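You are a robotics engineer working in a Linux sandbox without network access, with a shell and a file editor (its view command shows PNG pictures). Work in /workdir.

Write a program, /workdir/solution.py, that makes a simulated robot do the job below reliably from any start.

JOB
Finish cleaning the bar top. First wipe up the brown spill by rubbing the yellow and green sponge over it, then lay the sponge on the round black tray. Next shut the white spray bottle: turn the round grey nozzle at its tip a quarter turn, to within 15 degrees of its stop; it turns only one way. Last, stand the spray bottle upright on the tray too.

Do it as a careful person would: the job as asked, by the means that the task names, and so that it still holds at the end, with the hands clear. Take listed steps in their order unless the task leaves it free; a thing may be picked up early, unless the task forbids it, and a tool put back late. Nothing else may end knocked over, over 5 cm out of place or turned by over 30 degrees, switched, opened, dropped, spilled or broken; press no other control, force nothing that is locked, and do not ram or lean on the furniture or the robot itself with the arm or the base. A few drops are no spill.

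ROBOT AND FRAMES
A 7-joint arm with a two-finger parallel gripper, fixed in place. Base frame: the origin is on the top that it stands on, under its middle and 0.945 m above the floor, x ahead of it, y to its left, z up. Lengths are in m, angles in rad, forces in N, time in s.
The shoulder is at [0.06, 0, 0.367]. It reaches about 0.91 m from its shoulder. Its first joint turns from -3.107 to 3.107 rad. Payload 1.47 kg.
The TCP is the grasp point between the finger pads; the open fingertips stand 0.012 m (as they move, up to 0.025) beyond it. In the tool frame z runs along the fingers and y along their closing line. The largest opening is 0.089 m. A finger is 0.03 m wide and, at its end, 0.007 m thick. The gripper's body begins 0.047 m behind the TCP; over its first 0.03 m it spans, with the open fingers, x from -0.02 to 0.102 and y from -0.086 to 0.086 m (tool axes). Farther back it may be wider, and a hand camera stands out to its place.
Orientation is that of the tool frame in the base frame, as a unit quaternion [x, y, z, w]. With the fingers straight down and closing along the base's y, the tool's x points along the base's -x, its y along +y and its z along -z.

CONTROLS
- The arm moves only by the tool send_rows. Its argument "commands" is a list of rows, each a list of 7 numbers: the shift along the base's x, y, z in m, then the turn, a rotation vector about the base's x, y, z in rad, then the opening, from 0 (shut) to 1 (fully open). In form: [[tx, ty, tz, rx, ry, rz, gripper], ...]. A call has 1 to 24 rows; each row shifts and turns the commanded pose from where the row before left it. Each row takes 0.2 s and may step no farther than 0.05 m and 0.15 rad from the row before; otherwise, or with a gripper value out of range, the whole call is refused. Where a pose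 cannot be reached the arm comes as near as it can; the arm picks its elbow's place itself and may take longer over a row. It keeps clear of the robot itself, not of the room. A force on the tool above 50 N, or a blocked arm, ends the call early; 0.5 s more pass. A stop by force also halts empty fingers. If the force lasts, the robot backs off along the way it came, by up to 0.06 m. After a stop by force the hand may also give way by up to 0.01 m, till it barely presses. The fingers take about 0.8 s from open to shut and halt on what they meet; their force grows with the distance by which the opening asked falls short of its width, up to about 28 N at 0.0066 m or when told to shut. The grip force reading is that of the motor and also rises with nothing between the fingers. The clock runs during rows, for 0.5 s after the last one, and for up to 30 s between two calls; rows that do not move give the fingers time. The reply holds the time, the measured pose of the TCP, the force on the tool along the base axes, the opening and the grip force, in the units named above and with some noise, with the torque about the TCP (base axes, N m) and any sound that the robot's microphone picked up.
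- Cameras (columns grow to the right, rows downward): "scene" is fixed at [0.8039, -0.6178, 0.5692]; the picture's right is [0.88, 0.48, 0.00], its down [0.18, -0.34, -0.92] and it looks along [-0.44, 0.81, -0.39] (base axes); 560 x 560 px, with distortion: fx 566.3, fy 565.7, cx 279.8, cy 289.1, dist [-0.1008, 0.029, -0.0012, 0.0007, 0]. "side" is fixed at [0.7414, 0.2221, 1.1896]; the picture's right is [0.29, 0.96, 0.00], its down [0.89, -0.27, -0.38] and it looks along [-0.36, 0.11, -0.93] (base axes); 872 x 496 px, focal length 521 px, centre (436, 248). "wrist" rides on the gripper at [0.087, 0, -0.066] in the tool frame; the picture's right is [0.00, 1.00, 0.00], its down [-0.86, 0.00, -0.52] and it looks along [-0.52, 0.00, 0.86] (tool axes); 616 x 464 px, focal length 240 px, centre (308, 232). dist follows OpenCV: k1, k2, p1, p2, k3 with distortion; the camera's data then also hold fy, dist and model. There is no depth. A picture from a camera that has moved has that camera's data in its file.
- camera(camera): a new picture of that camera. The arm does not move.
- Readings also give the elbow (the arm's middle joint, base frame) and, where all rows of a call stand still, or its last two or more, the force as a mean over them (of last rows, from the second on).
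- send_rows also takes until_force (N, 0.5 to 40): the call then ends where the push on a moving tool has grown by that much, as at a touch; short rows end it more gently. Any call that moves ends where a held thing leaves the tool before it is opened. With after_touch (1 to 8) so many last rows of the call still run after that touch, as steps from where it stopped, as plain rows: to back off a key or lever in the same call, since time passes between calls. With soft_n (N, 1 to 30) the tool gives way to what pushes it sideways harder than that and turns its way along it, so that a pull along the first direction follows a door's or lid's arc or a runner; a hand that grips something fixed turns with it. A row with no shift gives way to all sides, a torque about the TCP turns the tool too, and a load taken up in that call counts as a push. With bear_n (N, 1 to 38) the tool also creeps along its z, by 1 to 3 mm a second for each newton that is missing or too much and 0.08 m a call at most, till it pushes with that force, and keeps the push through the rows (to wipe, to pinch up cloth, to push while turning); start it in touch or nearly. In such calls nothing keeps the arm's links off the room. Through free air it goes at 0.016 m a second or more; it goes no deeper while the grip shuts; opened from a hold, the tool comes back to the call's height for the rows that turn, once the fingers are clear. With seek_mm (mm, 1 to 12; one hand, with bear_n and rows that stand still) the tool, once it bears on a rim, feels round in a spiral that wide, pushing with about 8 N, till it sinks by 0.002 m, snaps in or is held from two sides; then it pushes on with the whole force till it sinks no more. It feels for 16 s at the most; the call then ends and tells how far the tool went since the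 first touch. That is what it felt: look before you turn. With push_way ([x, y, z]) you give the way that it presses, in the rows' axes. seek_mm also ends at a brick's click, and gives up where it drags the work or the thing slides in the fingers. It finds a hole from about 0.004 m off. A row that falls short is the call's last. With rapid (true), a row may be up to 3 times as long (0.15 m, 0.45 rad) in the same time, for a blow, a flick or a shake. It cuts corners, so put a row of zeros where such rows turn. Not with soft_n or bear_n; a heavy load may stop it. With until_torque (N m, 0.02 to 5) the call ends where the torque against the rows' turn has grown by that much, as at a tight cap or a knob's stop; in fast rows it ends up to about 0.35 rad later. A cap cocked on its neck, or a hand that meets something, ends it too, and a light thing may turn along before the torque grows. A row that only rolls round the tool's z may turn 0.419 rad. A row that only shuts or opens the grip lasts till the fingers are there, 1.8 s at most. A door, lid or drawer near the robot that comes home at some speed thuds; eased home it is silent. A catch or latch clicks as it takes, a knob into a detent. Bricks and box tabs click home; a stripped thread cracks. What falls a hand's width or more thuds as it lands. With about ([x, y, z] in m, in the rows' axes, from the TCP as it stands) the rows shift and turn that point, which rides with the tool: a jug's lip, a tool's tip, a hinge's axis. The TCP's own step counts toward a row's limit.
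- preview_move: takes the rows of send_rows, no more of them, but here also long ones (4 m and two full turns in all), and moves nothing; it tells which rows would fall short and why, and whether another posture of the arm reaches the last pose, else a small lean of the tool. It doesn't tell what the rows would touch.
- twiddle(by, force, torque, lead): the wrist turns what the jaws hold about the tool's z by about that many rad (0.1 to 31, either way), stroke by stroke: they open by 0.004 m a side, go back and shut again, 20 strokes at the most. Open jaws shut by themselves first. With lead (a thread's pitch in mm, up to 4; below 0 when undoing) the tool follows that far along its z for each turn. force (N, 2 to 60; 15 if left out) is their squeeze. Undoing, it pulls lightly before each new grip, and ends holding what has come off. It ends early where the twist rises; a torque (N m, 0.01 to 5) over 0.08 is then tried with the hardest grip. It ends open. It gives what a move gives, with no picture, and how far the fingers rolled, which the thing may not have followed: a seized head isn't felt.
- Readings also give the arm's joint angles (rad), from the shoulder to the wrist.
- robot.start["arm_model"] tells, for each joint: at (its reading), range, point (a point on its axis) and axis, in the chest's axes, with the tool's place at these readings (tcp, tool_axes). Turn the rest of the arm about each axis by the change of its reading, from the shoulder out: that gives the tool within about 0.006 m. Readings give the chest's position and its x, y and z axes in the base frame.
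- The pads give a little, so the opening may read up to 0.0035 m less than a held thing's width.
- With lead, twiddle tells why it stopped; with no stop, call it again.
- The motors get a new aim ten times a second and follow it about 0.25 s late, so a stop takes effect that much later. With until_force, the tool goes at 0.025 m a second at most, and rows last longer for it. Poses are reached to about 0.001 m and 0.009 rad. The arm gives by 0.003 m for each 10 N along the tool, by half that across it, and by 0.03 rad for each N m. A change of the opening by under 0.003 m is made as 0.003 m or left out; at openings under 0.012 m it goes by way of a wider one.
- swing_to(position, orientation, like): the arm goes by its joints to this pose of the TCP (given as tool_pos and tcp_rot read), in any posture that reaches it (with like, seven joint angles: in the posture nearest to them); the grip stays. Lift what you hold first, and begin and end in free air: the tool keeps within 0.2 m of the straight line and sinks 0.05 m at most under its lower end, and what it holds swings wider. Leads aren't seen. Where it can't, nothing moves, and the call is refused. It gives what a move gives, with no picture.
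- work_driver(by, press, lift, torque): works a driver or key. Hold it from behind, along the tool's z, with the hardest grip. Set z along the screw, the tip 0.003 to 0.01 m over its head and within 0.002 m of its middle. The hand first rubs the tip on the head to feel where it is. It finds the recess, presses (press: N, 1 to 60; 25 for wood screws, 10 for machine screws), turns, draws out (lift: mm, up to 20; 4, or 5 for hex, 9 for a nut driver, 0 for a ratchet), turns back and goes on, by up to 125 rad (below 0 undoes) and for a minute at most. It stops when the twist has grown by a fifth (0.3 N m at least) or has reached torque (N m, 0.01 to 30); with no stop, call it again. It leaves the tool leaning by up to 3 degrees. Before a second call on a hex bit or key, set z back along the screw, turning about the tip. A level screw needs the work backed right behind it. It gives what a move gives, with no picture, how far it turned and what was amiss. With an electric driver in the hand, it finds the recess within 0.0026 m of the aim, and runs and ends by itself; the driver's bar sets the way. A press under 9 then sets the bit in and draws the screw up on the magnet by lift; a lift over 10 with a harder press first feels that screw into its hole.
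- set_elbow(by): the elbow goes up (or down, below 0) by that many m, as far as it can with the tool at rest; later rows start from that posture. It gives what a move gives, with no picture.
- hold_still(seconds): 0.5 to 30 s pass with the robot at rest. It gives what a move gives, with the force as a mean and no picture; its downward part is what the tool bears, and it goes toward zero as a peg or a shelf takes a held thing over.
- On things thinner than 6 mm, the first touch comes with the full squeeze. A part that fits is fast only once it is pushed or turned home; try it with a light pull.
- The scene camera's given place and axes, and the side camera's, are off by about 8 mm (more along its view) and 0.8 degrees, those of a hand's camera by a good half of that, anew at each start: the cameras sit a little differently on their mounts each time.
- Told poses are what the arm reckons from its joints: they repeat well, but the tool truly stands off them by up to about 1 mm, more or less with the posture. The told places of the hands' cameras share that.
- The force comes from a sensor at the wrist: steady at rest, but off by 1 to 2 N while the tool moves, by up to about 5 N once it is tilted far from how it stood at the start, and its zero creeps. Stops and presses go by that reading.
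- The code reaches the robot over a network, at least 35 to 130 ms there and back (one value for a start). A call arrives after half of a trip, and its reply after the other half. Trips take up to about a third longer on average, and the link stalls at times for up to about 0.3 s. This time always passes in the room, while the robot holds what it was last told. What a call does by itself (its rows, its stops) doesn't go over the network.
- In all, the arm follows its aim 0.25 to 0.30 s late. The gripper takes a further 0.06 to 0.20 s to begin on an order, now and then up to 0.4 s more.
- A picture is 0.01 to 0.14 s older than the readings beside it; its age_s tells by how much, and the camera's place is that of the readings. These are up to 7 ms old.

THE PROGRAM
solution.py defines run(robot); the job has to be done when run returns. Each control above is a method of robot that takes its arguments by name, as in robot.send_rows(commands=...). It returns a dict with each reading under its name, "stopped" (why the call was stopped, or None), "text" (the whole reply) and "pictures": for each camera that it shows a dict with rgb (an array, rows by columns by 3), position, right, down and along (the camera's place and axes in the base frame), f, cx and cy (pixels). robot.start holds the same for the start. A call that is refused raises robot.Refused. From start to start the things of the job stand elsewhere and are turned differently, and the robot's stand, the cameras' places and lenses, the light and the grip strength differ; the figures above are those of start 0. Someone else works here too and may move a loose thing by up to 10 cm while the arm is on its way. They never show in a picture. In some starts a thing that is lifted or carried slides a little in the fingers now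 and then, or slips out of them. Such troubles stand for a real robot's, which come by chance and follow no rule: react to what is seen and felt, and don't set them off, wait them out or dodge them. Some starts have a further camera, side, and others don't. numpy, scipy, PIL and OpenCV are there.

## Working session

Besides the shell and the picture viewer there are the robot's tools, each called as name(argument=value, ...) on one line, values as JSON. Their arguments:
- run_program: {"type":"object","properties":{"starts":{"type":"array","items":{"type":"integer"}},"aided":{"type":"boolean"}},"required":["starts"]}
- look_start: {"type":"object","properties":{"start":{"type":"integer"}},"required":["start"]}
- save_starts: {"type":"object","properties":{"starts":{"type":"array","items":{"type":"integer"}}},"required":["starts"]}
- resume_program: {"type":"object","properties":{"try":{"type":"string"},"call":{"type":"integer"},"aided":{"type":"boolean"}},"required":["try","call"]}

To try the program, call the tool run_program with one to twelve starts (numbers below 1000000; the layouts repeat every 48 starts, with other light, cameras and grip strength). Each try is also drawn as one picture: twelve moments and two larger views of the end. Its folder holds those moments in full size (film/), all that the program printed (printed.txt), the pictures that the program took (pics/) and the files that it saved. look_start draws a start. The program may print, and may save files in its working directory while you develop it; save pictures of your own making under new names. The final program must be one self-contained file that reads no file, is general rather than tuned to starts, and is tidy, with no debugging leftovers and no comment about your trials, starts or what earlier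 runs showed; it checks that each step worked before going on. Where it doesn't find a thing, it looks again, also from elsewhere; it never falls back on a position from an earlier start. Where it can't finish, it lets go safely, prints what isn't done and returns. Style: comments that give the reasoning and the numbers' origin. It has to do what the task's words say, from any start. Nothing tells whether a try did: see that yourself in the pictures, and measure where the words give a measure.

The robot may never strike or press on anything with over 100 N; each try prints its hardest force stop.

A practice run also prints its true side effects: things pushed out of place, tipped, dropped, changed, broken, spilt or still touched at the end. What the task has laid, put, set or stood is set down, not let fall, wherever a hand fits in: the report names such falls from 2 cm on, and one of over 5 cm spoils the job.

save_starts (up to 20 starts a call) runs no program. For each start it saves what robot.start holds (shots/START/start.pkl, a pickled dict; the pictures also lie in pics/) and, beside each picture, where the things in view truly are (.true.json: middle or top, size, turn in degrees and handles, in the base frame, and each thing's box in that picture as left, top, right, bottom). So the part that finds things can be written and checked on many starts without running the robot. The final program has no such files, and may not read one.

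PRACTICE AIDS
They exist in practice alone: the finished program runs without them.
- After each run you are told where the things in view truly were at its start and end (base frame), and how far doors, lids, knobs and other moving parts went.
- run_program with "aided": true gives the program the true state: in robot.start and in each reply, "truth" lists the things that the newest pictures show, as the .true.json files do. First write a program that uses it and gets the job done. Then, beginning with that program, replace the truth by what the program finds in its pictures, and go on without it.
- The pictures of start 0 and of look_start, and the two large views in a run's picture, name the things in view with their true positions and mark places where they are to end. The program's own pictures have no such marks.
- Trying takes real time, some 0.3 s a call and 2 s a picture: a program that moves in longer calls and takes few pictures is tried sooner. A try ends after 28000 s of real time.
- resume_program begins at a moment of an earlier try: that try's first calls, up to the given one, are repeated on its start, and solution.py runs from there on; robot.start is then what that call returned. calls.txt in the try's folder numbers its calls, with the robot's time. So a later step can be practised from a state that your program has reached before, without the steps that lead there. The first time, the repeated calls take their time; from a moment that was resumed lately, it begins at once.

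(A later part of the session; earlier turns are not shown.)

```bash
cd /workdir/dev; cat p20_room.py p40_hand.py
```

```text
# ---------------------------------------------------------------- the things

# Sizes of the job's things, measured from rectified close views.
SPONGE = np.array([0.09, 0.06, 0.032])
SCOURER = 0.007                  # thickness of its green layer
# How it is turned from lying flat, green side up, in each way that it can rest.
SPONGE_RESTS = {"flat": np.eye(3), "flipped": turn(EX, np.pi), "side": turn(EX, np.pi / 2),
                "end": turn(EY, np.pi / 2) @ turn(EX, np.pi / 2)}
TRAY_RADIUS, TRAY_RIM, TRAY_FLOOR = 0.175, 0.024, 0.004
TRAY_FLAT = 0.15                 # radius of the level part
# The bottle's frame: origin on the bar under the neck, x from nozzle to tail.
NOZZLE_Z, NOZZLE_RADIUS = 0.2585, 0.012
NOZZLE_TIP, NOZZLE_ROOT = -0.0565, -0.0425
NECK_Z, COLLAR_Z = 0.19, 0.218
BOTTLE_BOXES = np.array([        # body, shoulder, neck, head, trigger and tail
    [(-.052, -.029, 0), (.052, .029, .115)], [(-.036, -.024, 0), (.036, .024, .15)],
    [(-.02, -.018, 0), (.02, .018, .228)], [(-.061, -.012, .238), (.042, .012, .271)],
    [(-.05, -.006, .198), (.042, .006, .24)]])
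BOTTLE_BALLS = np.array([(x, 0, z, .031) for x in (-.024, .024) for z in (.031, .07, .11)]
                        + [(-.04, 0, .25, .022), (.02, 0, .25, .022)])
# The robot's own stand: the plate it is bolted to, and the camera pole on it.
PLATE = np.array([(-0.135, -0.135, 0.0), (0.15, 0.22, 0.102)])
POLE, POLE_RADIUS, COLUMN_RADIUS = np.array([-0.1, 0.17]), 0.04, 0.06
TALLEST = 0.36                   # nothing on the bar is taller than a spirit bottle


class Thing(NamedTuple):
    """Something that rests on the bar or the tray."""
    place: np.ndarray            # middle of its underside
    yaw: float = 0.0
    rest: str = "flat"           # for the sponge: which face it lies on

    def to_base(self, points):
        return self.place + np.asarray(points) @ turn(EZ, self.yaw).T

    def to_own(self, points):
        return (points - self.place) @ turn(EZ, self.yaw)


def sponge_size(rest):
    return abs(SPONGE_RESTS[rest]) @ SPONGE


def level_distance(a, b):
    return np.linalg.norm((np.asarray(a) - b)[..., :2], axis=-1)


def box_distance(points, low, high):
    out = np.maximum(low - points, points - high)
    return np.linalg.norm(np.maximum(out, 0), axis=-1) + np.minimum(out.max(-1), 0)


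# ---------------------------------------------------------------- planning

N_LINK = sum(len(balls) for balls in LINK_BALLS.values())
N_UPPER = len(LINK_BALLS[2]) + len(LINK_BALLS[3])
N_BODY = N_LINK + len(BODY_BALLS)
# The hand's place is known to a millimetre or two, the elbow's only to about
# 0.02 m, so the hand's clearance counts for that much more.
HAND_BONUS = 0.02
ROOMY = 0.055                    # more clearance than this earns nothing
TIGHT = 0.022                    # less than this rules a plan out
MIN_SLACK = 0.16                 # nearer a limit, rows start to shift the elbow


class Trouble(Exception):
    """A step did not work; it may be tried again after a new look."""


class Stage(NamedTuple):
    """The state of the hand at one pose of a plan."""
    gap: float
    held: np.ndarray = np.zeros((0, 4))   # balls round a held thing, tool frame
    touch: str = ""                       # "bar" or "bottle": what fingers may touch
    carrying_bottle: bool = False


class Plan(NamedTuple):
    index: int                   # which of the candidate paths
    posture: np.ndarray          # at its first pose
    clearance: float


class Room:
    """What the arm must keep clear of, and plans that do so."""

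    GRID_LOW, GRID_STEP = np.array([-0.3, -1.05, 0.0]), 0.01
    GRID_SHAPE = (146, 211, 46)

    def __init__(self, arm):
        self.arm = arm
        self.clutter = None      # grid of distances, once the bar has been surveyed
        self.bottle = self.sponge = self.tray = None
        self.random = np.random.default_rng(0)

    def clutter_distance(self, points):
        if self.clutter is None:
            return np.hypot(np.maximum(points[..., 2] - TALLEST, 0),
                            np.maximum(0.25 - level_distance(points, self.arm.shoulder), 0))
        cells = np.moveaxis((points - self.GRID_LOW) / self.GRID_STEP, -1, 0)
        above = np.maximum(cells[2] - self.GRID_SHAPE[2] + 1, 0) * self.GRID_STEP
        return ndimage.map_coordinates(self.clutter, cells, order=1, mode="nearest") + above

    def fixed_distance(self, points):
        """Distance to everything but the bar top, the bottle and the arm."""
        d = np.minimum(self.clutter_distance(points), box_distance(points, *PLATE))
        d = np.minimum(d, np.linalg.norm(points[..., :2] - POLE, axis=-1) - POLE_RADIUS)
        if self.tray is not None:
            off_rim = abs(level_distance(points, self.tray.place) - TRAY_RADIUS + 0.008) - 0.008
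            d = np.minimum(d, np.hypot(np.maximum(off_rim, 0),
                                       np.maximum(points[..., 2] - TRAY_RIM, 0)))
        return d

    def bottle_distance(self, points):
        own = self.bottle.to_own(points)
        return np.min([box_distance(own, *box) for box in BOTTLE_BOXES], 0)

    def sponge_distance(self, points):
        size = sponge_size(self.sponge.rest)
        return box_distance(self.sponge.to_own(points), size * [-0.5, -0.5, 0], size * [0.5, 0.5, 1])

    def clearance(self, q, stage):
        """The least clearance of arm, hand and load, for each posture."""
        centre, radius = self.arm.balls(q, np.vstack([hand_balls(stage.gap), stage.held]))
        d = self.fixed_distance(centre)
        upto = N_BODY if stage.touch == "bar" or stage.carrying_bottle else None
        d[..., :upto] = np.minimum(d[..., :upto], centre[..., :upto, 2])
        if self.bottle is not None and not stage.carrying_bottle:
            upto = N_BODY if stage.touch == "bottle" else None
            d[..., :upto] = np.minimum(d[..., :upto], self.bottle_distance(centre[..., :upto, :]))
        if self.sponge is not None and not stage.touch and not len(stage.held):
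            d = np.minimum(d, self.sponge_distance(centre))
        outer = centre[..., N_UPPER:, :]
        column = np.hypot(level_distance(outer, self.arm.shoulder),
                          np.maximum(outer[..., 2] - self.arm.shoulder[2], 0)) - COLUMN_RADIUS
        d[..., N_UPPER:] = np.minimum(d[..., N_UPPER:], column)
        d[..., N_LINK:] += HAND_BONUS
        # The upper arm against the wrist and all beyond it.
        first = N_LINK - len(LINK_BALLS[6])
        apart = np.linalg.norm(centre[..., first:, None, :] - centre[..., None, :N_UPPER, :], axis=-1)
        d[..., first:] = np.minimum(d[..., first:], (apart - radius[:N_UPPER]).min(-1))
        return (d - radius).min(-1)

    def plan(self, paths, stages, now, costs=0.0, start=None):
        """The best of several tool paths (lists of poses, one per stage) and
        the posture to begin it in, or None. Each is followed from many
        postures, or from `start` alone. Clearance counts most, then room in the
        joints, then nearness to the posture `now`; `costs` are in metres."""
        pos = np.array([[p for p, _ in path] for path in paths])
        rot = np.array([[r for _, r in path] for path in paths])
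        if start is None:
            first, index = self.arm.postures(pos[:, 0], rot[:, 0])
        else:
            first, index = np.tile(start, (len(paths), 1)), np.arange(len(paths))
        q, slack, clear = first, self.arm.slack(first), np.full(len(first), ROOMY)
        least_slack = MIN_SLACK if start is None else MIN_SLACK / 2
        for k, stage in enumerate(stages):
            q, miss = self.arm.step(q, pos[index, k], rot[index, k])
            slack = np.minimum(slack, np.where(miss < 0.001, self.arm.slack(q), 0))
            first, index, q, slack, clear = (
                v[slack > least_slack] for v in (first, index, q, slack, clear))
            if len(q):
                clear = np.minimum(clear, self.clearance(q, stage))
            first, index, q, slack, clear = (
                v[clear > (TIGHT if start is None else TIGHT / 2)]
                for v in (first, index, q, slack, clear))
            if not len(q):
                return None
        merit = (clear + 0.04 * np.minimum(slack, 0.45) - (costs + np.zeros(len(paths)))[index]
                 - 0.003 * np.linalg.norm(first - now, axis=1))
        best = merit.argmax()
        return Plan(index[best], first[best], clear[best])

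    def route(self, start, goal, stage):
        """Postures between which the joints can move linearly in free air
        (two random trees, grown till they meet, then pulled straight)."""
        ends = np.array([start, goal])
        at_ends = self.clearance(ends, stage) - 0.004
        end_slack = min(0.08, self.arm.slack(ends).min() - 0.01)

        def last_free(a, b):
            """The share of the way from a to b that is free."""
            share = np.linspace(0, 1, int(abs(a - b).max() / 0.04) + 2)
            q = a + share[:, None] * (b - a)
            # Ask for 0.045 m, and for less only next to an end that has less.
            from_ends = np.linalg.norm(q[:, None] - ends, axis=-1)
            need = np.minimum(0.045, (at_ends + 0.025 * from_ends).min(1))
            bad = (self.clearance(q, stage) < need) | (self.arm.slack(q) < end_slack)
            return share[max(bad.argmax() - 2, 0)] if bad.any() else 1.0

        trees = [[[start]], [[goal]]]            # each node is its way from the root
        way = [start, goal] if last_free(start, goal) == 1 else None
        for k in range(1500):
            if way:
                break
            aim = (start + self.random.random() * (goal - start)
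                   + self.random.normal(size=7) * min(0.3 + k / 60, 1.5))
            aim = np.clip(aim, self.arm.low + 0.1, self.arm.high - 0.1)
            reached = []
            for tree in (trees[k % 2], trees[1 - k % 2]):
                node = min(tree, key=lambda n: np.abs(n[-1] - aim).sum())
                share = last_free(node[-1], aim)
                if share == 0:
                    break
                aim = node[-1] + share * (aim - node[-1])
                tree.append(node + [aim])
                reached.append(tree[-1])
            if len(reached) == 2 and share == 1:
                way = reached[k % 2] + reached[1 - k % 2][-2::-1]
        if not way:
            raise Trouble("no free way for the arm")
        for _ in range(60):
            if len(way) == 2:
                break
            i, j = sorted(self.random.choice(len(way) - 1, 2, replace=False))
            a, b = (way[n] + self.random.choice([0, 0.5, 1]) * (way[n + 1] - way[n]) for n in (i, j))
            if last_free(a, b) == 1:
                way = way[:i + 1] + [a, b] + way[j + 1:]
                way = [q for n, q in enumerate(way) if n == 0 or abs(q - way[n - 1]).max() > 1e-9]
        kept = [0]
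        while kept[-1] < len(way) - 1:
            kept.append(next(j for j in range(len(way) - 1, kept[-1], -1)
                             if j == kept[-1] + 1 or last_free(way[kept[-1]], way[j]) == 1))
        return [way[j] for j in kept[1:]]


# ---------------------------------------------------------------- moving

def between(a, b, share):
    """The pose that far along the straight way from pose a to pose b."""
    spin = Rotation.from_matrix(b[1] @ a[1].T).as_rotvec()
    return a[0] + share * (b[0] - a[0]), Rotation.from_rotvec(share * spin).as_matrix() @ a[1]


def pose_change(a, b):
    return b[0] - a[0], Rotation.from_matrix(b[1] @ a[1].T).as_rotvec()


def shifted(pose, by):
    return pose[0] + by, pose[1]


def backed_off(pose, distance):
    return shifted(pose, -distance * pose[1][:, 2])


class Hand:
    """The robot's controls, in terms of poses, postures and openings."""

    ROW_TIME = 0.2

    def __init__(self, robot, arm, room):
        self.robot, self.arm, self.room = robot, arm, room
        self.reading = robot.start
        self.opening = MAX_GAP
        self.mount = Mount()

    @property
    def pose(self):
        return (np.array(self.reading["tool_pos"]),
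                Rotation.from_quat(self.reading["tcp_rot"]).as_matrix())

    @property
    def posture(self):
        return np.array(self.reading["joint angles"])

    @property
    def gap(self):
        return self.reading["finger_gap"]

    @property
    def squeeze(self):
        return self.reading["gripper_force"]

    def call(self, control, **arguments):
        try:
            self.reading = getattr(self.robot, control)(**arguments)
        except self.robot.Refused as refusal:
            raise Trouble(f"{control} was refused: {refusal}") from refusal
        return self.reading["stopped"]

    def send(self, steps, **options):
        """Run rows of shift and turn; gives the reason if they ended early."""
        rows = [[*map(float, step), self.opening / MAX_GAP] for step in steps]
        for first in range(0, len(rows), 24):
            stopped = self.call("send_rows", commands=rows[first:first + 24], **options)
            if stopped:
                return stopped
        return None

    def follow(self, poses, speed=0.1, spin=0.45, origin=None, **options):
        """Go straight from pose to pose, at these speeds (m/s, rad/s). With
        `origin` the steps are taken as if the tool began there."""
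        steps = []
        for a, b in zip([origin or self.pose] + list(poses), poses):
            shift, twist = pose_change(a, b)
            seconds = max(np.linalg.norm(shift) / speed, np.linalg.norm(twist) / spin)
            count = int(seconds / self.ROW_TIME) + 1
            steps += [np.concatenate([shift, twist]) / count] * count
        return self.send(steps, **options)

    def move(self, poses, **options):
        """Like follow, where nothing should end the move early."""
        stopped = self.follow(poses, **options)
        if stopped:
            raise Trouble(f"a move ended early: {stopped}")

    def grip(self, opening):
        if opening != self.opening or abs(self.gap - opening) > 0.004:
            self.opening = opening
            self.send(np.zeros((2, 6)))

    def load(self):
        """The downward force on the tool, as a mean at rest."""
        return -np.mean([self.rest()["ft_force"][2] for _ in range(2)])

    def rest(self):
        self.call("hold_still", seconds=0.5)
        return self.reading

    def travel(self, goal, stage=None):
        """Bring the arm into a posture through free air. Short swings keep
        the robot on the planned line; if it strays, the way is planned anew."""
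        stage = stage or Stage(self.gap)
        for _ in range(4):
            if abs(self.posture - goal).max() < 0.01:
                return
            if all(self.swing(corner) for corner in self.room.route(self.posture, goal, stage)):
                return
        raise Trouble("the arm does not take the planned posture")

    def swing(self, goal):
        start = self.posture
        weights = np.array([1, 1, 1, 1, 0.7, 0.7, 0.4])   # wrist joints sweep less
        count = int((abs(goal - start) * weights).max() / 0.7) + 1
        for q in np.linspace(start, goal, count + 1)[1:]:
            pos, rot = self.arm.pose(q)
            stopped = self.call("swing_to", position=pos.tolist(), like=q.tolist(),
                                orientation=Rotation.from_matrix(rot).as_quat().tolist())
            if stopped:
                raise Trouble(f"a swing ended early: {stopped}")
            if abs(self.posture - q).max() > 0.25:
                return False
        return True

    def picture(self):
        """A view from the hand camera, once the arm has settled."""
        self.rest()
        picture = self.robot.camera(camera="wrist")["pictures"]["wrist"]
        return View(picture, self.mount, self.pose, self.gap,
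                    self.arm.balls(self.posture, hand_balls(self.gap)))
```

```bash
cd /workdir/dev; cat p50_job.py
```

```text
# ---------------------------------------------------------------- the job

CAMERA_PLACE = np.array([0.087, 0, -0.066])
# Things are best seen 12 degrees above the picture's middle, clear of the fingers.
SIGHT_LINE = np.array([-0.33, 0, 0.944])
CARRY = TRAY_RIM + 0.018         # loads ride just above the tray's rim
CARRY_POSES = 9
SPONGE_TURNS = np.radians(np.arange(-200, 201, 25))   # on the way to the spill
SPONGE_GRIP = 0.039              # squashes the 0.06 m sponge with about 8 N
SPONGE_BALLS = np.array([(x, y, 0.016, 0.018) for x in (-.03, 0, .03) for y in (-.015, .015)])
NOZZLE_GAP, NECK_GAP, PRESS_GAP = 0.042, 0.052, 0.025


def camera_poses(target, distances, elevations, azimuths):
    """Tool poses that aim the camera at a point, and the azimuth of each."""
    poses, sides = [], []
    for distance, elevation, azimuth in product(distances, np.radians(elevations), azimuths):
        out = np.cos(elevation) * heading(azimuth) + np.sin(elevation) * EZ
        level = tool_frame(-out, heading(azimuth + np.pi / 2))
        for roll in np.radians(np.arange(0, 360, 60)):
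            rot = level @ turn(EZ, roll) @ tool_frame(SIGHT_LINE, EY).T
            poses.append((target + distance * out - rot @ CAMERA_PLACE, rot))
            sides.append(azimuth)
    return poses, np.array(sides)


def holding(thing, grip):
    """The tool's pose, for a grip given in the thing's own frame."""
    return thing.to_base(grip[0]), turn(EZ, thing.yaw) @ grip[1]


def held_balls(balls, grip):
    return np.column_stack([(balls[:, :3] - grip[0]) @ grip[1], balls[:, 3]])


def carry_path(start, goal, grip):
    """Tool poses that carry a thing level from above one place to above another."""
    return [holding(Thing((start.place + share * (goal.place - start.place)) * [1, 1, 0] + CARRY * EZ,
                          start.yaw + share * (goal.yaw - start.yaw)), grip)
            for share in np.linspace(0, 1, CARRY_POSES)]


def lowest_corner(rot, gap):
    """From the TCP to the middle between the fingertips' lowest corners."""
    side = -np.sign(np.round(rot[2, 0], 6)) * FINGER_WIDTH / 2
    return rot @ np.array([side, 0, fingertip(gap)])


def sponge_grips():
    """Grips across the sponge's width, leaning up to 30 degrees along it. The
    tips stay 0.009 m above its underside: it squashes 0.005 m in wiping."""
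    grips, costs = [], []
    for lean, flip in product(np.radians([0, 15, -15, 30, -30]), (1, -1)):
        rot = tool_frame(np.sin(lean) * EX - np.cos(lean) * EZ, flip * EY)
        pads = -(fingertip(SPONGE_GRIP) - 0.011) * rot[:, 2]
        grips.append((pads * [1, 1, 0] + (0.009 - lowest_corner(rot, SPONGE_GRIP)[2]) * EZ, rot))
        costs.append(0.012 * abs(lean))
    return grips, costs


def wipe_track(spill, yaw):
    """Zigzag of sponge places over the spill's points. It moves broadside on,
    in lanes a third of its length apart, and its middle reaches the spill's ends."""
    frame = Thing(spill.mean(0), yaw)
    own = frame.to_own(spill)
    low, high = own.min(0), own.max(0)
    middle = (low + high) / 2
    half = max((high[0] - low[0]) / 2 - 0.024, 0.004)
    stroke = max((high[1] - low[1]) / 2, 0.025)
    lanes = np.linspace(-half, half, int(np.ceil(2 * half / 0.032)) + 1)
    return [Thing(frame.to_base(middle + [lane, end * (-1) ** k * stroke, 0]), yaw)
            for k, lane in enumerate(lanes) for end in (-1, 1)]


def nozzle_grip(slant, roll, flip):
    """Pads on the nozzle's sides, in the bottle's frame. Slant 0 comes from the
    front, 90 degrees square to the axis; the whole is rolled about the axis. The
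    fingers' leading corner stays 0.003 m short of the head."""
    along = np.cos(slant) * EX - np.sin(slant) * EZ
    across = np.sin(slant) * EX + np.cos(slant) * EZ
    past_axis = 0.009 * np.cos(2 * slant) if slant else FINGER_WIDTH / 2
    corner = np.array([NOZZLE_ROOT - 0.003, 0, past_axis])
    tcp = corner - FINGER_WIDTH / 2 * across - fingertip(2 * NOZZLE_RADIUS) * along
    return NOZZLE_Z * EZ + turn(EX, roll) @ tcp, turn(EX, roll) @ tool_frame(along, flip * EY)


def neck_grips():
    """Level grips on the neck, just under the collar, which then bears the
    bottle if it slides. None comes within 60 degrees of the trigger."""
    grips, costs = [], []
    for side, dip in product(np.radians(np.arange(-120, 121, 20)), np.radians([0, 12])):
        along = -np.cos(dip) * heading(side) - np.sin(dip) * EZ
        rot = tool_frame(along, heading(side + np.pi / 2))
        if abs(side) > np.radians(50):
            grips.append((NECK_Z * EZ - 0.011 * along, rot))
            costs.append(0.02 * dip)
    return grips, costs


class Job:
    def __init__(self, robot):
        self.arm = Arm(robot.start)
        self.room = Room(self.arm)
        self.hand = Hand(robot, self.arm, self.room)
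        self.sponge = self.spill = self.bar = None
        self.grip = None         # how the sponge or the bottle is held, in its own frame
        self.holds = ""

    # ------------------------------------------------------------ looking

    def plan(self, paths, stages, costs=0.0, from_here=False):
        now = self.hand.posture
        return self.room.plan(paths, stages, now, costs, now if from_here else None)

    def look_from(self, poses, costs=0.0):
        """Take a picture from the best of these poses; gives it and the index."""
        plan = self.plan([[pose] for pose in poses], [Stage(self.hand.gap)], costs)
        if plan is None:
            raise Trouble("no place to look from")
        self.hand.travel(plan.posture)
        return self.hand.picture(), plan.index

    def overview(self, place, count=1):
        """Pictures of a place's surroundings from high up, from different sides."""
        poses, sides = camera_poses(place, (0.45, 0.55), (50, 70), np.radians(np.arange(0, 360, 45)))
        views, costs = [], np.zeros(len(poses))
        for _ in range(count):
            view, index = self.look_from(poses, costs)
            views.append(view)
            costs = costs + 0.05 * (abs(wrap(sides - sides[index])) < 1.2)
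        return views

    def sweep(self, offset):
        """Pictures of all that lies within reach, from about 0.65 m up: out along
        an inner arc and back along an outer one. The hand is rolled and leant
        differently for each, which the camera's calibration needs."""
        hand = self.hand
        if self.room.clutter is None and hand.pose[0][2] < 0.52:
            hand.move([shifted(hand.pose, (0.52 - hand.pose[0][2]) * EZ)], speed=0.15)
        way = 1 if hand.posture[0] > 0 else -1
        inner = [(way * (turned + offset), -0.55, 0, 1.9, -0.3 * roll, 1.7, roll) for turned, roll
                 in zip((1.0, 0.5, 0, -0.5, -1.0), way * np.array([-1.5, 0, 1.5, 0, -1.5]))]
        outer = [(way * (turned + offset), 0.35, 0, 1.05, -0.25 * roll, 1.5, roll) for turned, roll
                 in zip((-0.95, -0.5, 0, 0.5, 0.95), way * np.array([0, -1.0, 0, 1.0, 0]))]
        views = []
        for posture in inner + outer:
            hand.travel(np.array(posture, float))
            views.append(hand.picture())
        return views

    def survey(self):
        """Calibrate the camera, find the four things and map the rest."""
        room, views = self.room, []
        self.hand.grip(MAX_GAP)
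        for offset in (0, 0.25, -0.25):
            views += self.sweep(offset)
            calibrated = self.hand.mount.calibrate(views)
            room.tray, room.bottle = find_tray(views), find_bottle(views)
            self.sponge, self.spill = find_sponge(views), find_spill(views)
            missing = [name for name, thing in (("tray", room.tray), ("bottle", room.bottle),
                                                ("sponge", self.sponge), ("spill", self.spill))
                       if thing is None]
            if calibrated and not missing:
                self.bar, room.clutter = map_bar(views, room, self.sponge, self.spill)
                return
        raise Trouble("not found: " + (", ".join(missing) or "the camera's mounting"))

    def relocate(self, find, last, name):
        """Look for a thing round its last place, then everywhere."""
        for look in (lambda: self.overview(last.place), lambda: self.overview(last.place, 3),
                     lambda: self.sweep(0.1)):
            thing = find(look())
            if thing is not None:
                return thing
        raise Trouble(f"the {name} is not to be seen")

    def see_sponge(self):
        """Update the sponge from where the hand is; tells whether it lies as thought."""
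        before = self.sponge
        self.sponge = find_sponge([self.hand.picture()])
        if self.sponge is None:
            self.sponge = before
            self.sponge = self.relocate(find_sponge, before, "sponge")
            return False
        turned = wrap(self.sponge.yaw - before.yaw, np.pi)
        self.sponge = self.sponge._replace(yaw=before.yaw + turned)
        return (level_distance(self.sponge.place, before.place) < 0.012 and abs(turned) < 0.2
                and self.sponge.rest == before.rest)

    # ------------------------------------------------------------ the sponge

    def plan_pickup(self, sponge):
        """A grip on the sponge from which the spill can be wiped, with its plan."""
        paths, costs, options = [], [], []
        for (grip, cost), turned in product(zip(*sponge_grips()), SPONGE_TURNS):
            pose, track = holding(sponge, grip), wipe_track(self.spill, sponge.yaw + turned)
            paths.append([shifted(pose, 0.065 * EZ), pose] + carry_path(sponge, track[0], grip)
                         + [holding(place, grip) for place in track[:2] + track[-2:]])
            costs.append(cost + 0.003 * abs(turned))
            options.append(grip)
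        plan = self.plan(paths, [Stage(MAX_GAP, touch="bar")] * 2 + [Stage(SPONGE_GRIP, touch="bar")] * (CARRY_POSES + 4),
                         np.array(costs))
        return plan and (options[plan.index], plan)

    def take_sponge(self):
        hand = self.hand
        for _ in range(10):
            flat = self.sponge.rest in ("flat", "flipped")
            pickup = flat and self.plan_pickup(self.sponge)
            if not pickup or pickup[1].clearance < 0.03 and self.drag_goal() is not None:
                self.drag_sponge() if flat else self.topple_sponge()
                continue
            grip, plan = pickup
            hand.grip(MAX_GAP)
            hand.travel(plan.posture)
            if not self.see_sponge():
                continue
            pose = holding(self.sponge, grip)
            above = shifted(pose, 0.065 * EZ)
            hand.move([shifted(pose, 0.04 * EZ)])
            if hand.follow([pose], speed=0.025, until_force=6):
                hand.move([above])
                self.see_sponge()
                continue
            hand.grip(SPONGE_GRIP)
            if hand.squeeze > 3:
                self.grip, self.holds = grip, "sponge"
                hand.follow([shifted(pose, CARRY * EZ)], speed=0.06)
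                if self.has_sponge():
                    return
            self.holds = ""
            hand.grip(MAX_GAP)
            hand.move([above])
            self.see_sponge()
        raise Trouble("the sponge could not be picked up")

    def has_sponge(self):
        """Empty fingers at this opening read no force; on the sponge, about 8 N."""
        return self.hand.squeeze > 2.5 and self.hand.gap > SPONGE_GRIP - 0.004

    def held_thing(self):
        """Where the held thing is now, going by the grip."""
        pos, rot = self.hand.pose
        own = rot @ self.grip[1].T
        return Thing(pos - own @ self.grip[0], np.arctan2(own[1, 0], own[0, 0]))

    def drag_goal(self):
        """The nearest place on the way to the spill where the sponge can be
        gripped with room to spare, else the best one short of the spill."""
        sponge, best, best_clearance = self.sponge, None, 0
        way = unit((self.spill.mean(0) - sponge.place) * [1, 1, 0])
        for distance in np.arange(0.03, 0.45, 0.025):
            there = sponge._replace(place=sponge.place + distance * way)
            apart = box_distance(there.to_own(self.spill), -SPONGE / 2, SPONGE / 2).min()
            if apart < (-0.01 if best is None else 0.003):
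                break
            pickup = self.plan_pickup(there)
            if pickup and pickup[1].clearance > best_clearance + 0.004:
                best, best_clearance = there, pickup[1].clearance
                if best_clearance > 0.045:
                    break
        return best

    def drag_sponge(self):
        """Draw the sponge towards the spill under two fingertips: the hand
        reaches farther that way, and fits into tighter corners."""
        sponge, goal = self.sponge, self.drag_goal()
        if goal is None:
            raise Trouble("no place from which the sponge could be gripped")
        shift = goal.place - sponge.place
        # Pressed behind its middle it slides; pressed ahead of it, it slowly rolls
        # over, so that is done only for want of reach, and for a short way.
        for ahead, length in ((-0.008, 1), (-0.008, 0.06), (-0.001, 0.04), (0.007, 0.025), (0.014, 0.018)):
            stroke = unit(shift) * min(length, np.linalg.norm(shift) + 0.006)
            if self.press_and_draw(sponge.place + ahead * unit(shift) + SPONGE[2] * EZ, stroke):
                return
        raise Trouble("the sponge is out of reach")

    def topple_sponge(self):
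        """Roll a sponge that stands on a narrow side back onto a broad one."""
        sponge = self.sponge
        height = SPONGE[1] if sponge.rest == "side" else SPONGE[0]
        across = heading(sponge.yaw + np.pi / 2)
        inward = np.sign(across @ (self.room.tray.place - sponge.place)) * across
        for way in (inward, -inward):
            if self.press_and_draw(sponge.place + 0.008 * way + height * EZ, height * way):
                return
        raise Trouble("the sponge stands on its side, out of reach")

    def press_and_draw(self, point, stroke):
        """Press on the sponge at this point and draw along; False if out of reach."""
        hand, paths, costs = self.hand, [], []
        outward = np.arctan2(*(point - self.arm.shoulder)[1::-1])
        for side, lean, flip in product(np.radians([0, 15, -15, 35, -35, 90, -90, 135, -135, 180]),
                                        np.radians([12, 25, 35, 43, 50, 58]), (1, -1)):
            rot = tool_frame(np.sin(lean) * heading(outward + side) - np.cos(lean) * EZ,
                             flip * heading(outward + side + np.pi / 2))
            pose = (point - 0.005 * EZ - lowest_corner(rot, PRESS_GAP), rot)
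            paths.append([shifted(pose, 0.05 * EZ)] + [shifted(pose, s * stroke) for s in np.linspace(0, 1, 6)]
                         + [shifted(pose, stroke + 0.05 * EZ)])
            costs.append(0.01 * lean + 0.01 * (rot[2, 0] < 0))    # the camera sees more from above
        plan = self.plan(paths, [Stage(PRESS_GAP, touch="bar")] * 8, np.array(costs))
        if plan is None:
            return False
        hand.grip(PRESS_GAP)
        hand.travel(plan.posture)
        before = self.sponge
        if self.see_sponge():
            pressed = shifted(paths[plan.index][1], self.sponge.place - before.place)
            hand.move([shifted(pressed, 0.017 * EZ)])
            hand.follow([shifted(pressed, -0.004 * EZ)], speed=0.02, until_force=3)
            hand.follow([shifted(hand.pose, stroke)], speed=0.05, bear_n=4, push_way=[0, 0, -1])
            hand.move([shifted(hand.pose, 0.05 * EZ)])
            self.sponge = self.sponge._replace(place=self.sponge.place + stroke)
            self.see_sponge()
        return True

    def carry_sponge(self, goals, costs, onward):
        """Carry the sponge low over the bar to above the best of the goals, from
        which `onward(goal)` lists the places that it has to reach next."""
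        hand, here = self.hand, self.held_thing()
        stage = Stage(SPONGE_GRIP, held_balls(SPONGE_BALLS, self.grip), "bar")
        paths = [carry_path(here, goal, self.grip) + [holding(p, self.grip) for p in onward(goal)]
                 for goal in goals]
        plan = self.plan(paths, [stage] * len(paths[0]), costs, from_here=True)
        if plan is not None and plan.clearance > TIGHT:
            hand.follow(paths[plan.index][:CARRY_POSES])
        else:
            # The arm needs another posture for it.
            plan = self.plan([path[CARRY_POSES - 1:] for path in paths], [stage] * len(paths[0][CARRY_POSES - 1:]), costs)
            if plan is None:
                raise Trouble("no way to carry the sponge")
            hand.travel(plan.posture, stage._replace(touch=""))
        self.check_sponge()
        if level_distance(hand.pose[0], paths[plan.index][CARRY_POSES - 1][0]) > 0.01:
            raise Trouble("the carry ended early")
        return goals[plan.index]

    def check_sponge(self):
        if not self.has_sponge():
            self.sponge, self.holds = self.held_thing()._replace(place=self.held_thing().place * [1, 1, 0]), ""
            raise Trouble("the sponge slipped out")

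    def wipe(self):
        """Rub over the spill, there and back, till no brown is left."""
        hand = self.hand
        for _ in range(4):
            if self.holds != "sponge":
                self.take_sponge()
            turns = SPONGE_TURNS
            goals = [wipe_track(self.spill, self.held_thing().yaw + t)[0] for t in turns]

            def corners(goal):
                track = wipe_track(self.spill, goal.yaw)
                return track[:2] + track[-2:]

            goal = self.carry_sponge(goals, 0.003 * abs(turns), corners)
            track = [holding(place, self.grip) for place in wipe_track(self.spill, goal.yaw)]
            hand.move([shifted(track[0], 0.018 * EZ)])
            hand.follow([shifted(track[0], -0.004 * EZ)], speed=0.02, until_force=3)
            self.check_sponge()
            # 6 N keeps the whole underside on the bar and the fingertips off it.
            hand.follow(track[1:] + track[-2::-1], speed=0.06, origin=track[0],
                        bear_n=6, push_way=[0, 0, -1])
            self.check_sponge()
            hand.follow([shifted(hand.pose, CARRY * EZ)], speed=0.06)
            self.check_sponge()
            left = self.spill_left()
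            if left is None:
                return
            self.spill = left
        raise Trouble("some of the spill is still there")

    def spill_left(self):
        """What is left of the spill, seen past the sponge from two places, since
        the lamps' glare can hide it from one."""
        hand, middle, views = self.hand, self.spill.mean(0), []
        rot = hand.pose[1]
        stage = Stage(SPONGE_GRIP, held_balls(SPONGE_BALLS, self.grip))
        sight = rot @ np.array([-0.18, 0, 0.984])    # 21 degrees above the picture's middle
        for side in (-1, 1, 0):
            options = list(product((0.2, 0.25), (0.06, 0.03, 0)))
            poses = [(middle + sight * height / sight[2] + side * aside * rot[:, 1] - rot @ CAMERA_PLACE, rot)
                     for height, aside in options]
            paths = [[between(hand.pose, pose, s) for s in (0.33, 0.67, 1)] for pose in poses]
            plan = self.plan(paths, [stage] * 3, np.array([0.2 * (h - a) for h, a in options]), from_here=True)
            if plan is not None and len(views) < 2:
                hand.follow([poses[plan.index]])
                self.check_sponge()
                views.append(hand.picture())
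        return find_spill(views, self.spill)

    def lay_sponge(self):
        """Lay the sponge on the half of the tray that is away from the bottle."""
        hand, room = self.hand, self.room
        if self.holds != "sponge":
            self.take_sponge()
        tray = room.tray
        away = np.arctan2(*(tray.place - room.bottle.place)[1::-1])
        options = list(product(np.radians([0, 45, -45, 90, -90]), np.radians([0, 40, -40, 80, -80])))
        goals = [Thing((tray.place + 0.075 * heading(away + side)) * [1, 1, 0] + TRAY_FLOOR * EZ,
                       self.held_thing().yaw + turned) for side, turned in options]
        costs = np.array([0.004 * abs(side) + 0.003 * abs(turned) for side, turned in options])
        goal = self.carry_sponge(goals, costs, lambda goal: [goal])
        self.see_tray()
        if level_distance(goal.place, room.tray.place) > TRAY_FLAT - 0.055:
            raise Trouble("the tray has been moved")
        pose = holding(goal, self.grip)
        hand.move([shifted(pose, 0.018 * EZ)])
        hand.follow([shifted(pose, -0.002 * EZ)], speed=0.015, until_force=2.5)
        self.sponge, self.holds = goal, ""
        hand.grip(0.08)
        hand.move([shifted(hand.pose, 0.07 * EZ)])
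        self.see_sponge()
        if not self.sponge_on_tray():
            raise Trouble("the sponge does not lie on the tray")

    def sponge_on_tray(self):
        return (self.sponge.rest in ("flat", "flipped")
                and level_distance(self.sponge.place, self.room.tray.place) < TRAY_FLAT - 0.03)

    def see_tray(self):
        self.room.tray = find_tray([self.hand.picture()], self.room.tray) or self.room.tray

    # ------------------------------------------------------------ the bottle

    def study_bottle(self):
        """Fix the bottle's pose from two close views that show the trigger;
        gives the angle that the nozzle has still to turn, or None if unclear."""
        room = self.room
        self.hand.grip(NOZZLE_GAP)
        for _ in range(3):
            bottle, views = room.bottle, []
            poses, sides = camera_poses(bottle.to_base([-0.025, 0, 0.24]), (0.19, 0.23), (30, 50),
                                        bottle.yaw + np.pi + np.radians(np.arange(-140, 141, 20)))
            costs = 0.006 * abs(abs(wrap(sides - bottle.yaw)) - np.radians(105))
            while len(views) < 2:
                view, index = self.look_from(poses, costs)
                views.append(view)
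                found = fit_bottle(views, bottle)
                if found is None:
                    break
                room.bottle = bottle = found
                costs = costs + 0.04 * np.maximum(0, 1.2 - abs(wrap(sides - sides[index])))
            else:
                return nozzle_angle(views, bottle)
            room.bottle = find_bottle(views[-1:]) or self.relocate(find_bottle, bottle, "bottle")
        raise Trouble("the bottle's pose is unclear")

    def bottle_in_place(self):
        """Whether a picture from here shows the bottle where it is thought to be."""
        before = self.room.bottle
        found = fit_bottle([self.hand.picture()], before)
        nozzle = [NOZZLE_ROOT, 0, 0]
        return found is not None and level_distance(found.to_base(nozzle), before.to_base(nozzle)) < 0.004

    def shut_nozzle(self):
        """Turn the nozzle till its OFF label is on top."""
        for _ in range(6):
            angle = self.study_bottle()
            if angle is None:
                raise Trouble("the nozzle's labels could not be read")
            if angle < np.radians(8):
                return
            # Where the arm cannot swing through it all, it takes a second grip.
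            for share in (1, 1 / 2, 1 / 3):
                if self.turn_nozzle(angle * share):
                    break
            else:
                raise Trouble("the nozzle is out of reach")
        raise Trouble("the nozzle does not follow the fingers")

    def turn_nozzle(self, angle):
        """One stroke, anticlockwise as seen from the front, which is the way from
        the OFF label to the top. False if the arm cannot make it."""
        hand, bottle, paths, costs = self.hand, self.room.bottle, [], []
        # The closing line never goes past upright, to keep off the trigger.
        firsts = np.linspace(angle - np.pi / 2, np.pi / 2, int((np.pi - angle) / 0.25) + 1)
        for slant, first, flip in product(np.radians([90, 68, 45, 22, 0]), firsts, (1, -1)):
            arc = [holding(bottle, nozzle_grip(slant, roll, flip)) for roll in np.linspace(first, first - angle, 9)]
            paths.append([backed_off(arc[0], 0.05)] + arc + [backed_off(arc[-1], 0.05)])
            costs.append(0.008 * abs(np.sin(2 * slant)) + 0.004 * abs(first - angle / 2) + 0.003 * (flip < 0))
        plan = self.plan(paths, [Stage(NOZZLE_GAP, touch="bottle")] * 11, np.array(costs))
        if plan is None:
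            return False
        ready, *arc, done = paths[plan.index]
        hand.grip(NOZZLE_GAP)
        hand.travel(plan.posture)
        hand.move([ready])
        if not self.bottle_in_place():
            return True
        hand.move([arc[0]], speed=0.04)
        if self.bottle_in_place():
            hand.move([arc[0]])
            hand.grip(0)
            if abs(hand.gap - 2 * NOZZLE_RADIUS) < 0.004:
                hand.follow(arc[1:], spin=0.3, origin=arc[0])
            hand.grip(NOZZLE_GAP)
        hand.move([backed_off(hand.pose, 0.05)], speed=0.05)
        return True

    def bottle_goals(self):
        """Places on the tray's level part, clear of the sponge."""
        tray = self.room.tray.place * [1, 1, 0] + TRAY_FLOOR * EZ
        away = np.arctan2(*(tray - self.sponge.place)[1::-1])
        places = [tray + radius * heading(away + side)
                  for radius, side in ((0.06, 0), (0.075, 0.7), (0.075, -0.7), (0.09, 0))]
        return [p for p in places if level_distance(p, self.sponge.place) > 0.115] or places[-1:]

    def stand_bottle(self):
        """Carry the bottle by its neck, level and low, and set it on the tray."""
        hand, room = self.hand, self.room
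        bottle, paths, costs, options = room.bottle, [], [], []
        for (grip, cost), place, turned in product(zip(*neck_grips()), self.bottle_goals()[:3],
                                                   np.radians([0, 40, -40, 80, -80, 120, -120])):
            goal = Thing(place, bottle.yaw + turned)
            pose, last = holding(bottle, grip), holding(goal, grip)
            paths.append([backed_off(pose, 0.07), pose] + carry_path(bottle, goal, grip)
                         + [last, backed_off(last, 0.07)])
            costs.append(cost + 0.003 * abs(turned) + 0.03 * level_distance(place, bottle.place))
            options.append((grip, goal))
        load = held_balls(BOTTLE_BALLS[:6] * [0, 0, 1, 1] + [0, 0, 0, 0.0], neck_grips()[0][0])
        stages = ([Stage(NECK_GAP, touch="bottle")] * 2 + [Stage(NECK_GAP, load, carrying_bottle=True)] * (CARRY_POSES + 1)
                  + [Stage(NECK_GAP, carrying_bottle=True)])
        plan = self.plan(paths, stages, np.array(costs))
        if plan is None:
            raise Trouble("no way to carry the bottle to the tray")
        (ready, pose, *carry, last, _), (grip, goal) = paths[plan.index], options[plan.index]
        hand.grip(NECK_GAP)
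        hand.travel(plan.posture)
        if not self.bottle_in_place():
            self.study_bottle()
            raise Trouble("the bottle has been moved")
        hand.move([pose], speed=0.04)
        empty = hand.load()
        hand.grip(0)
        if abs(hand.gap - 0.031) > 0.005:
            hand.grip(NECK_GAP)
            hand.move([ready], speed=0.05)
            self.study_bottle()
            raise Trouble("the fingers missed the bottle's neck")
        self.grip, self.holds = grip, "bottle"
        hand.move(carry[:1], speed=0.05)
        weight = hand.load() - empty
        hand.move(carry[1:], speed=0.08, spin=0.35)
        self.see_tray()
        hand.move([shifted(last, 0.014 * EZ)], speed=0.04)
        hand.follow([shifted(last, -0.006 * EZ)], speed=0.01, until_force=0.7 * weight)
        self.holds, room.bottle = "", goal
        hand.grip(NECK_GAP)
        hand.move([backed_off(hand.pose, 0.07)], speed=0.05)
        self.bottle_in_place()


def run(robot):
    job = Job(robot)
    job.survey()
    for step in (job.wipe, job.lay_sponge, job.shut_nozzle, job.stand_bottle):
        for _ in range(3):
            try:
                step()
                break
            except Trouble as trouble:
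                print(step.__name__, trouble)
```

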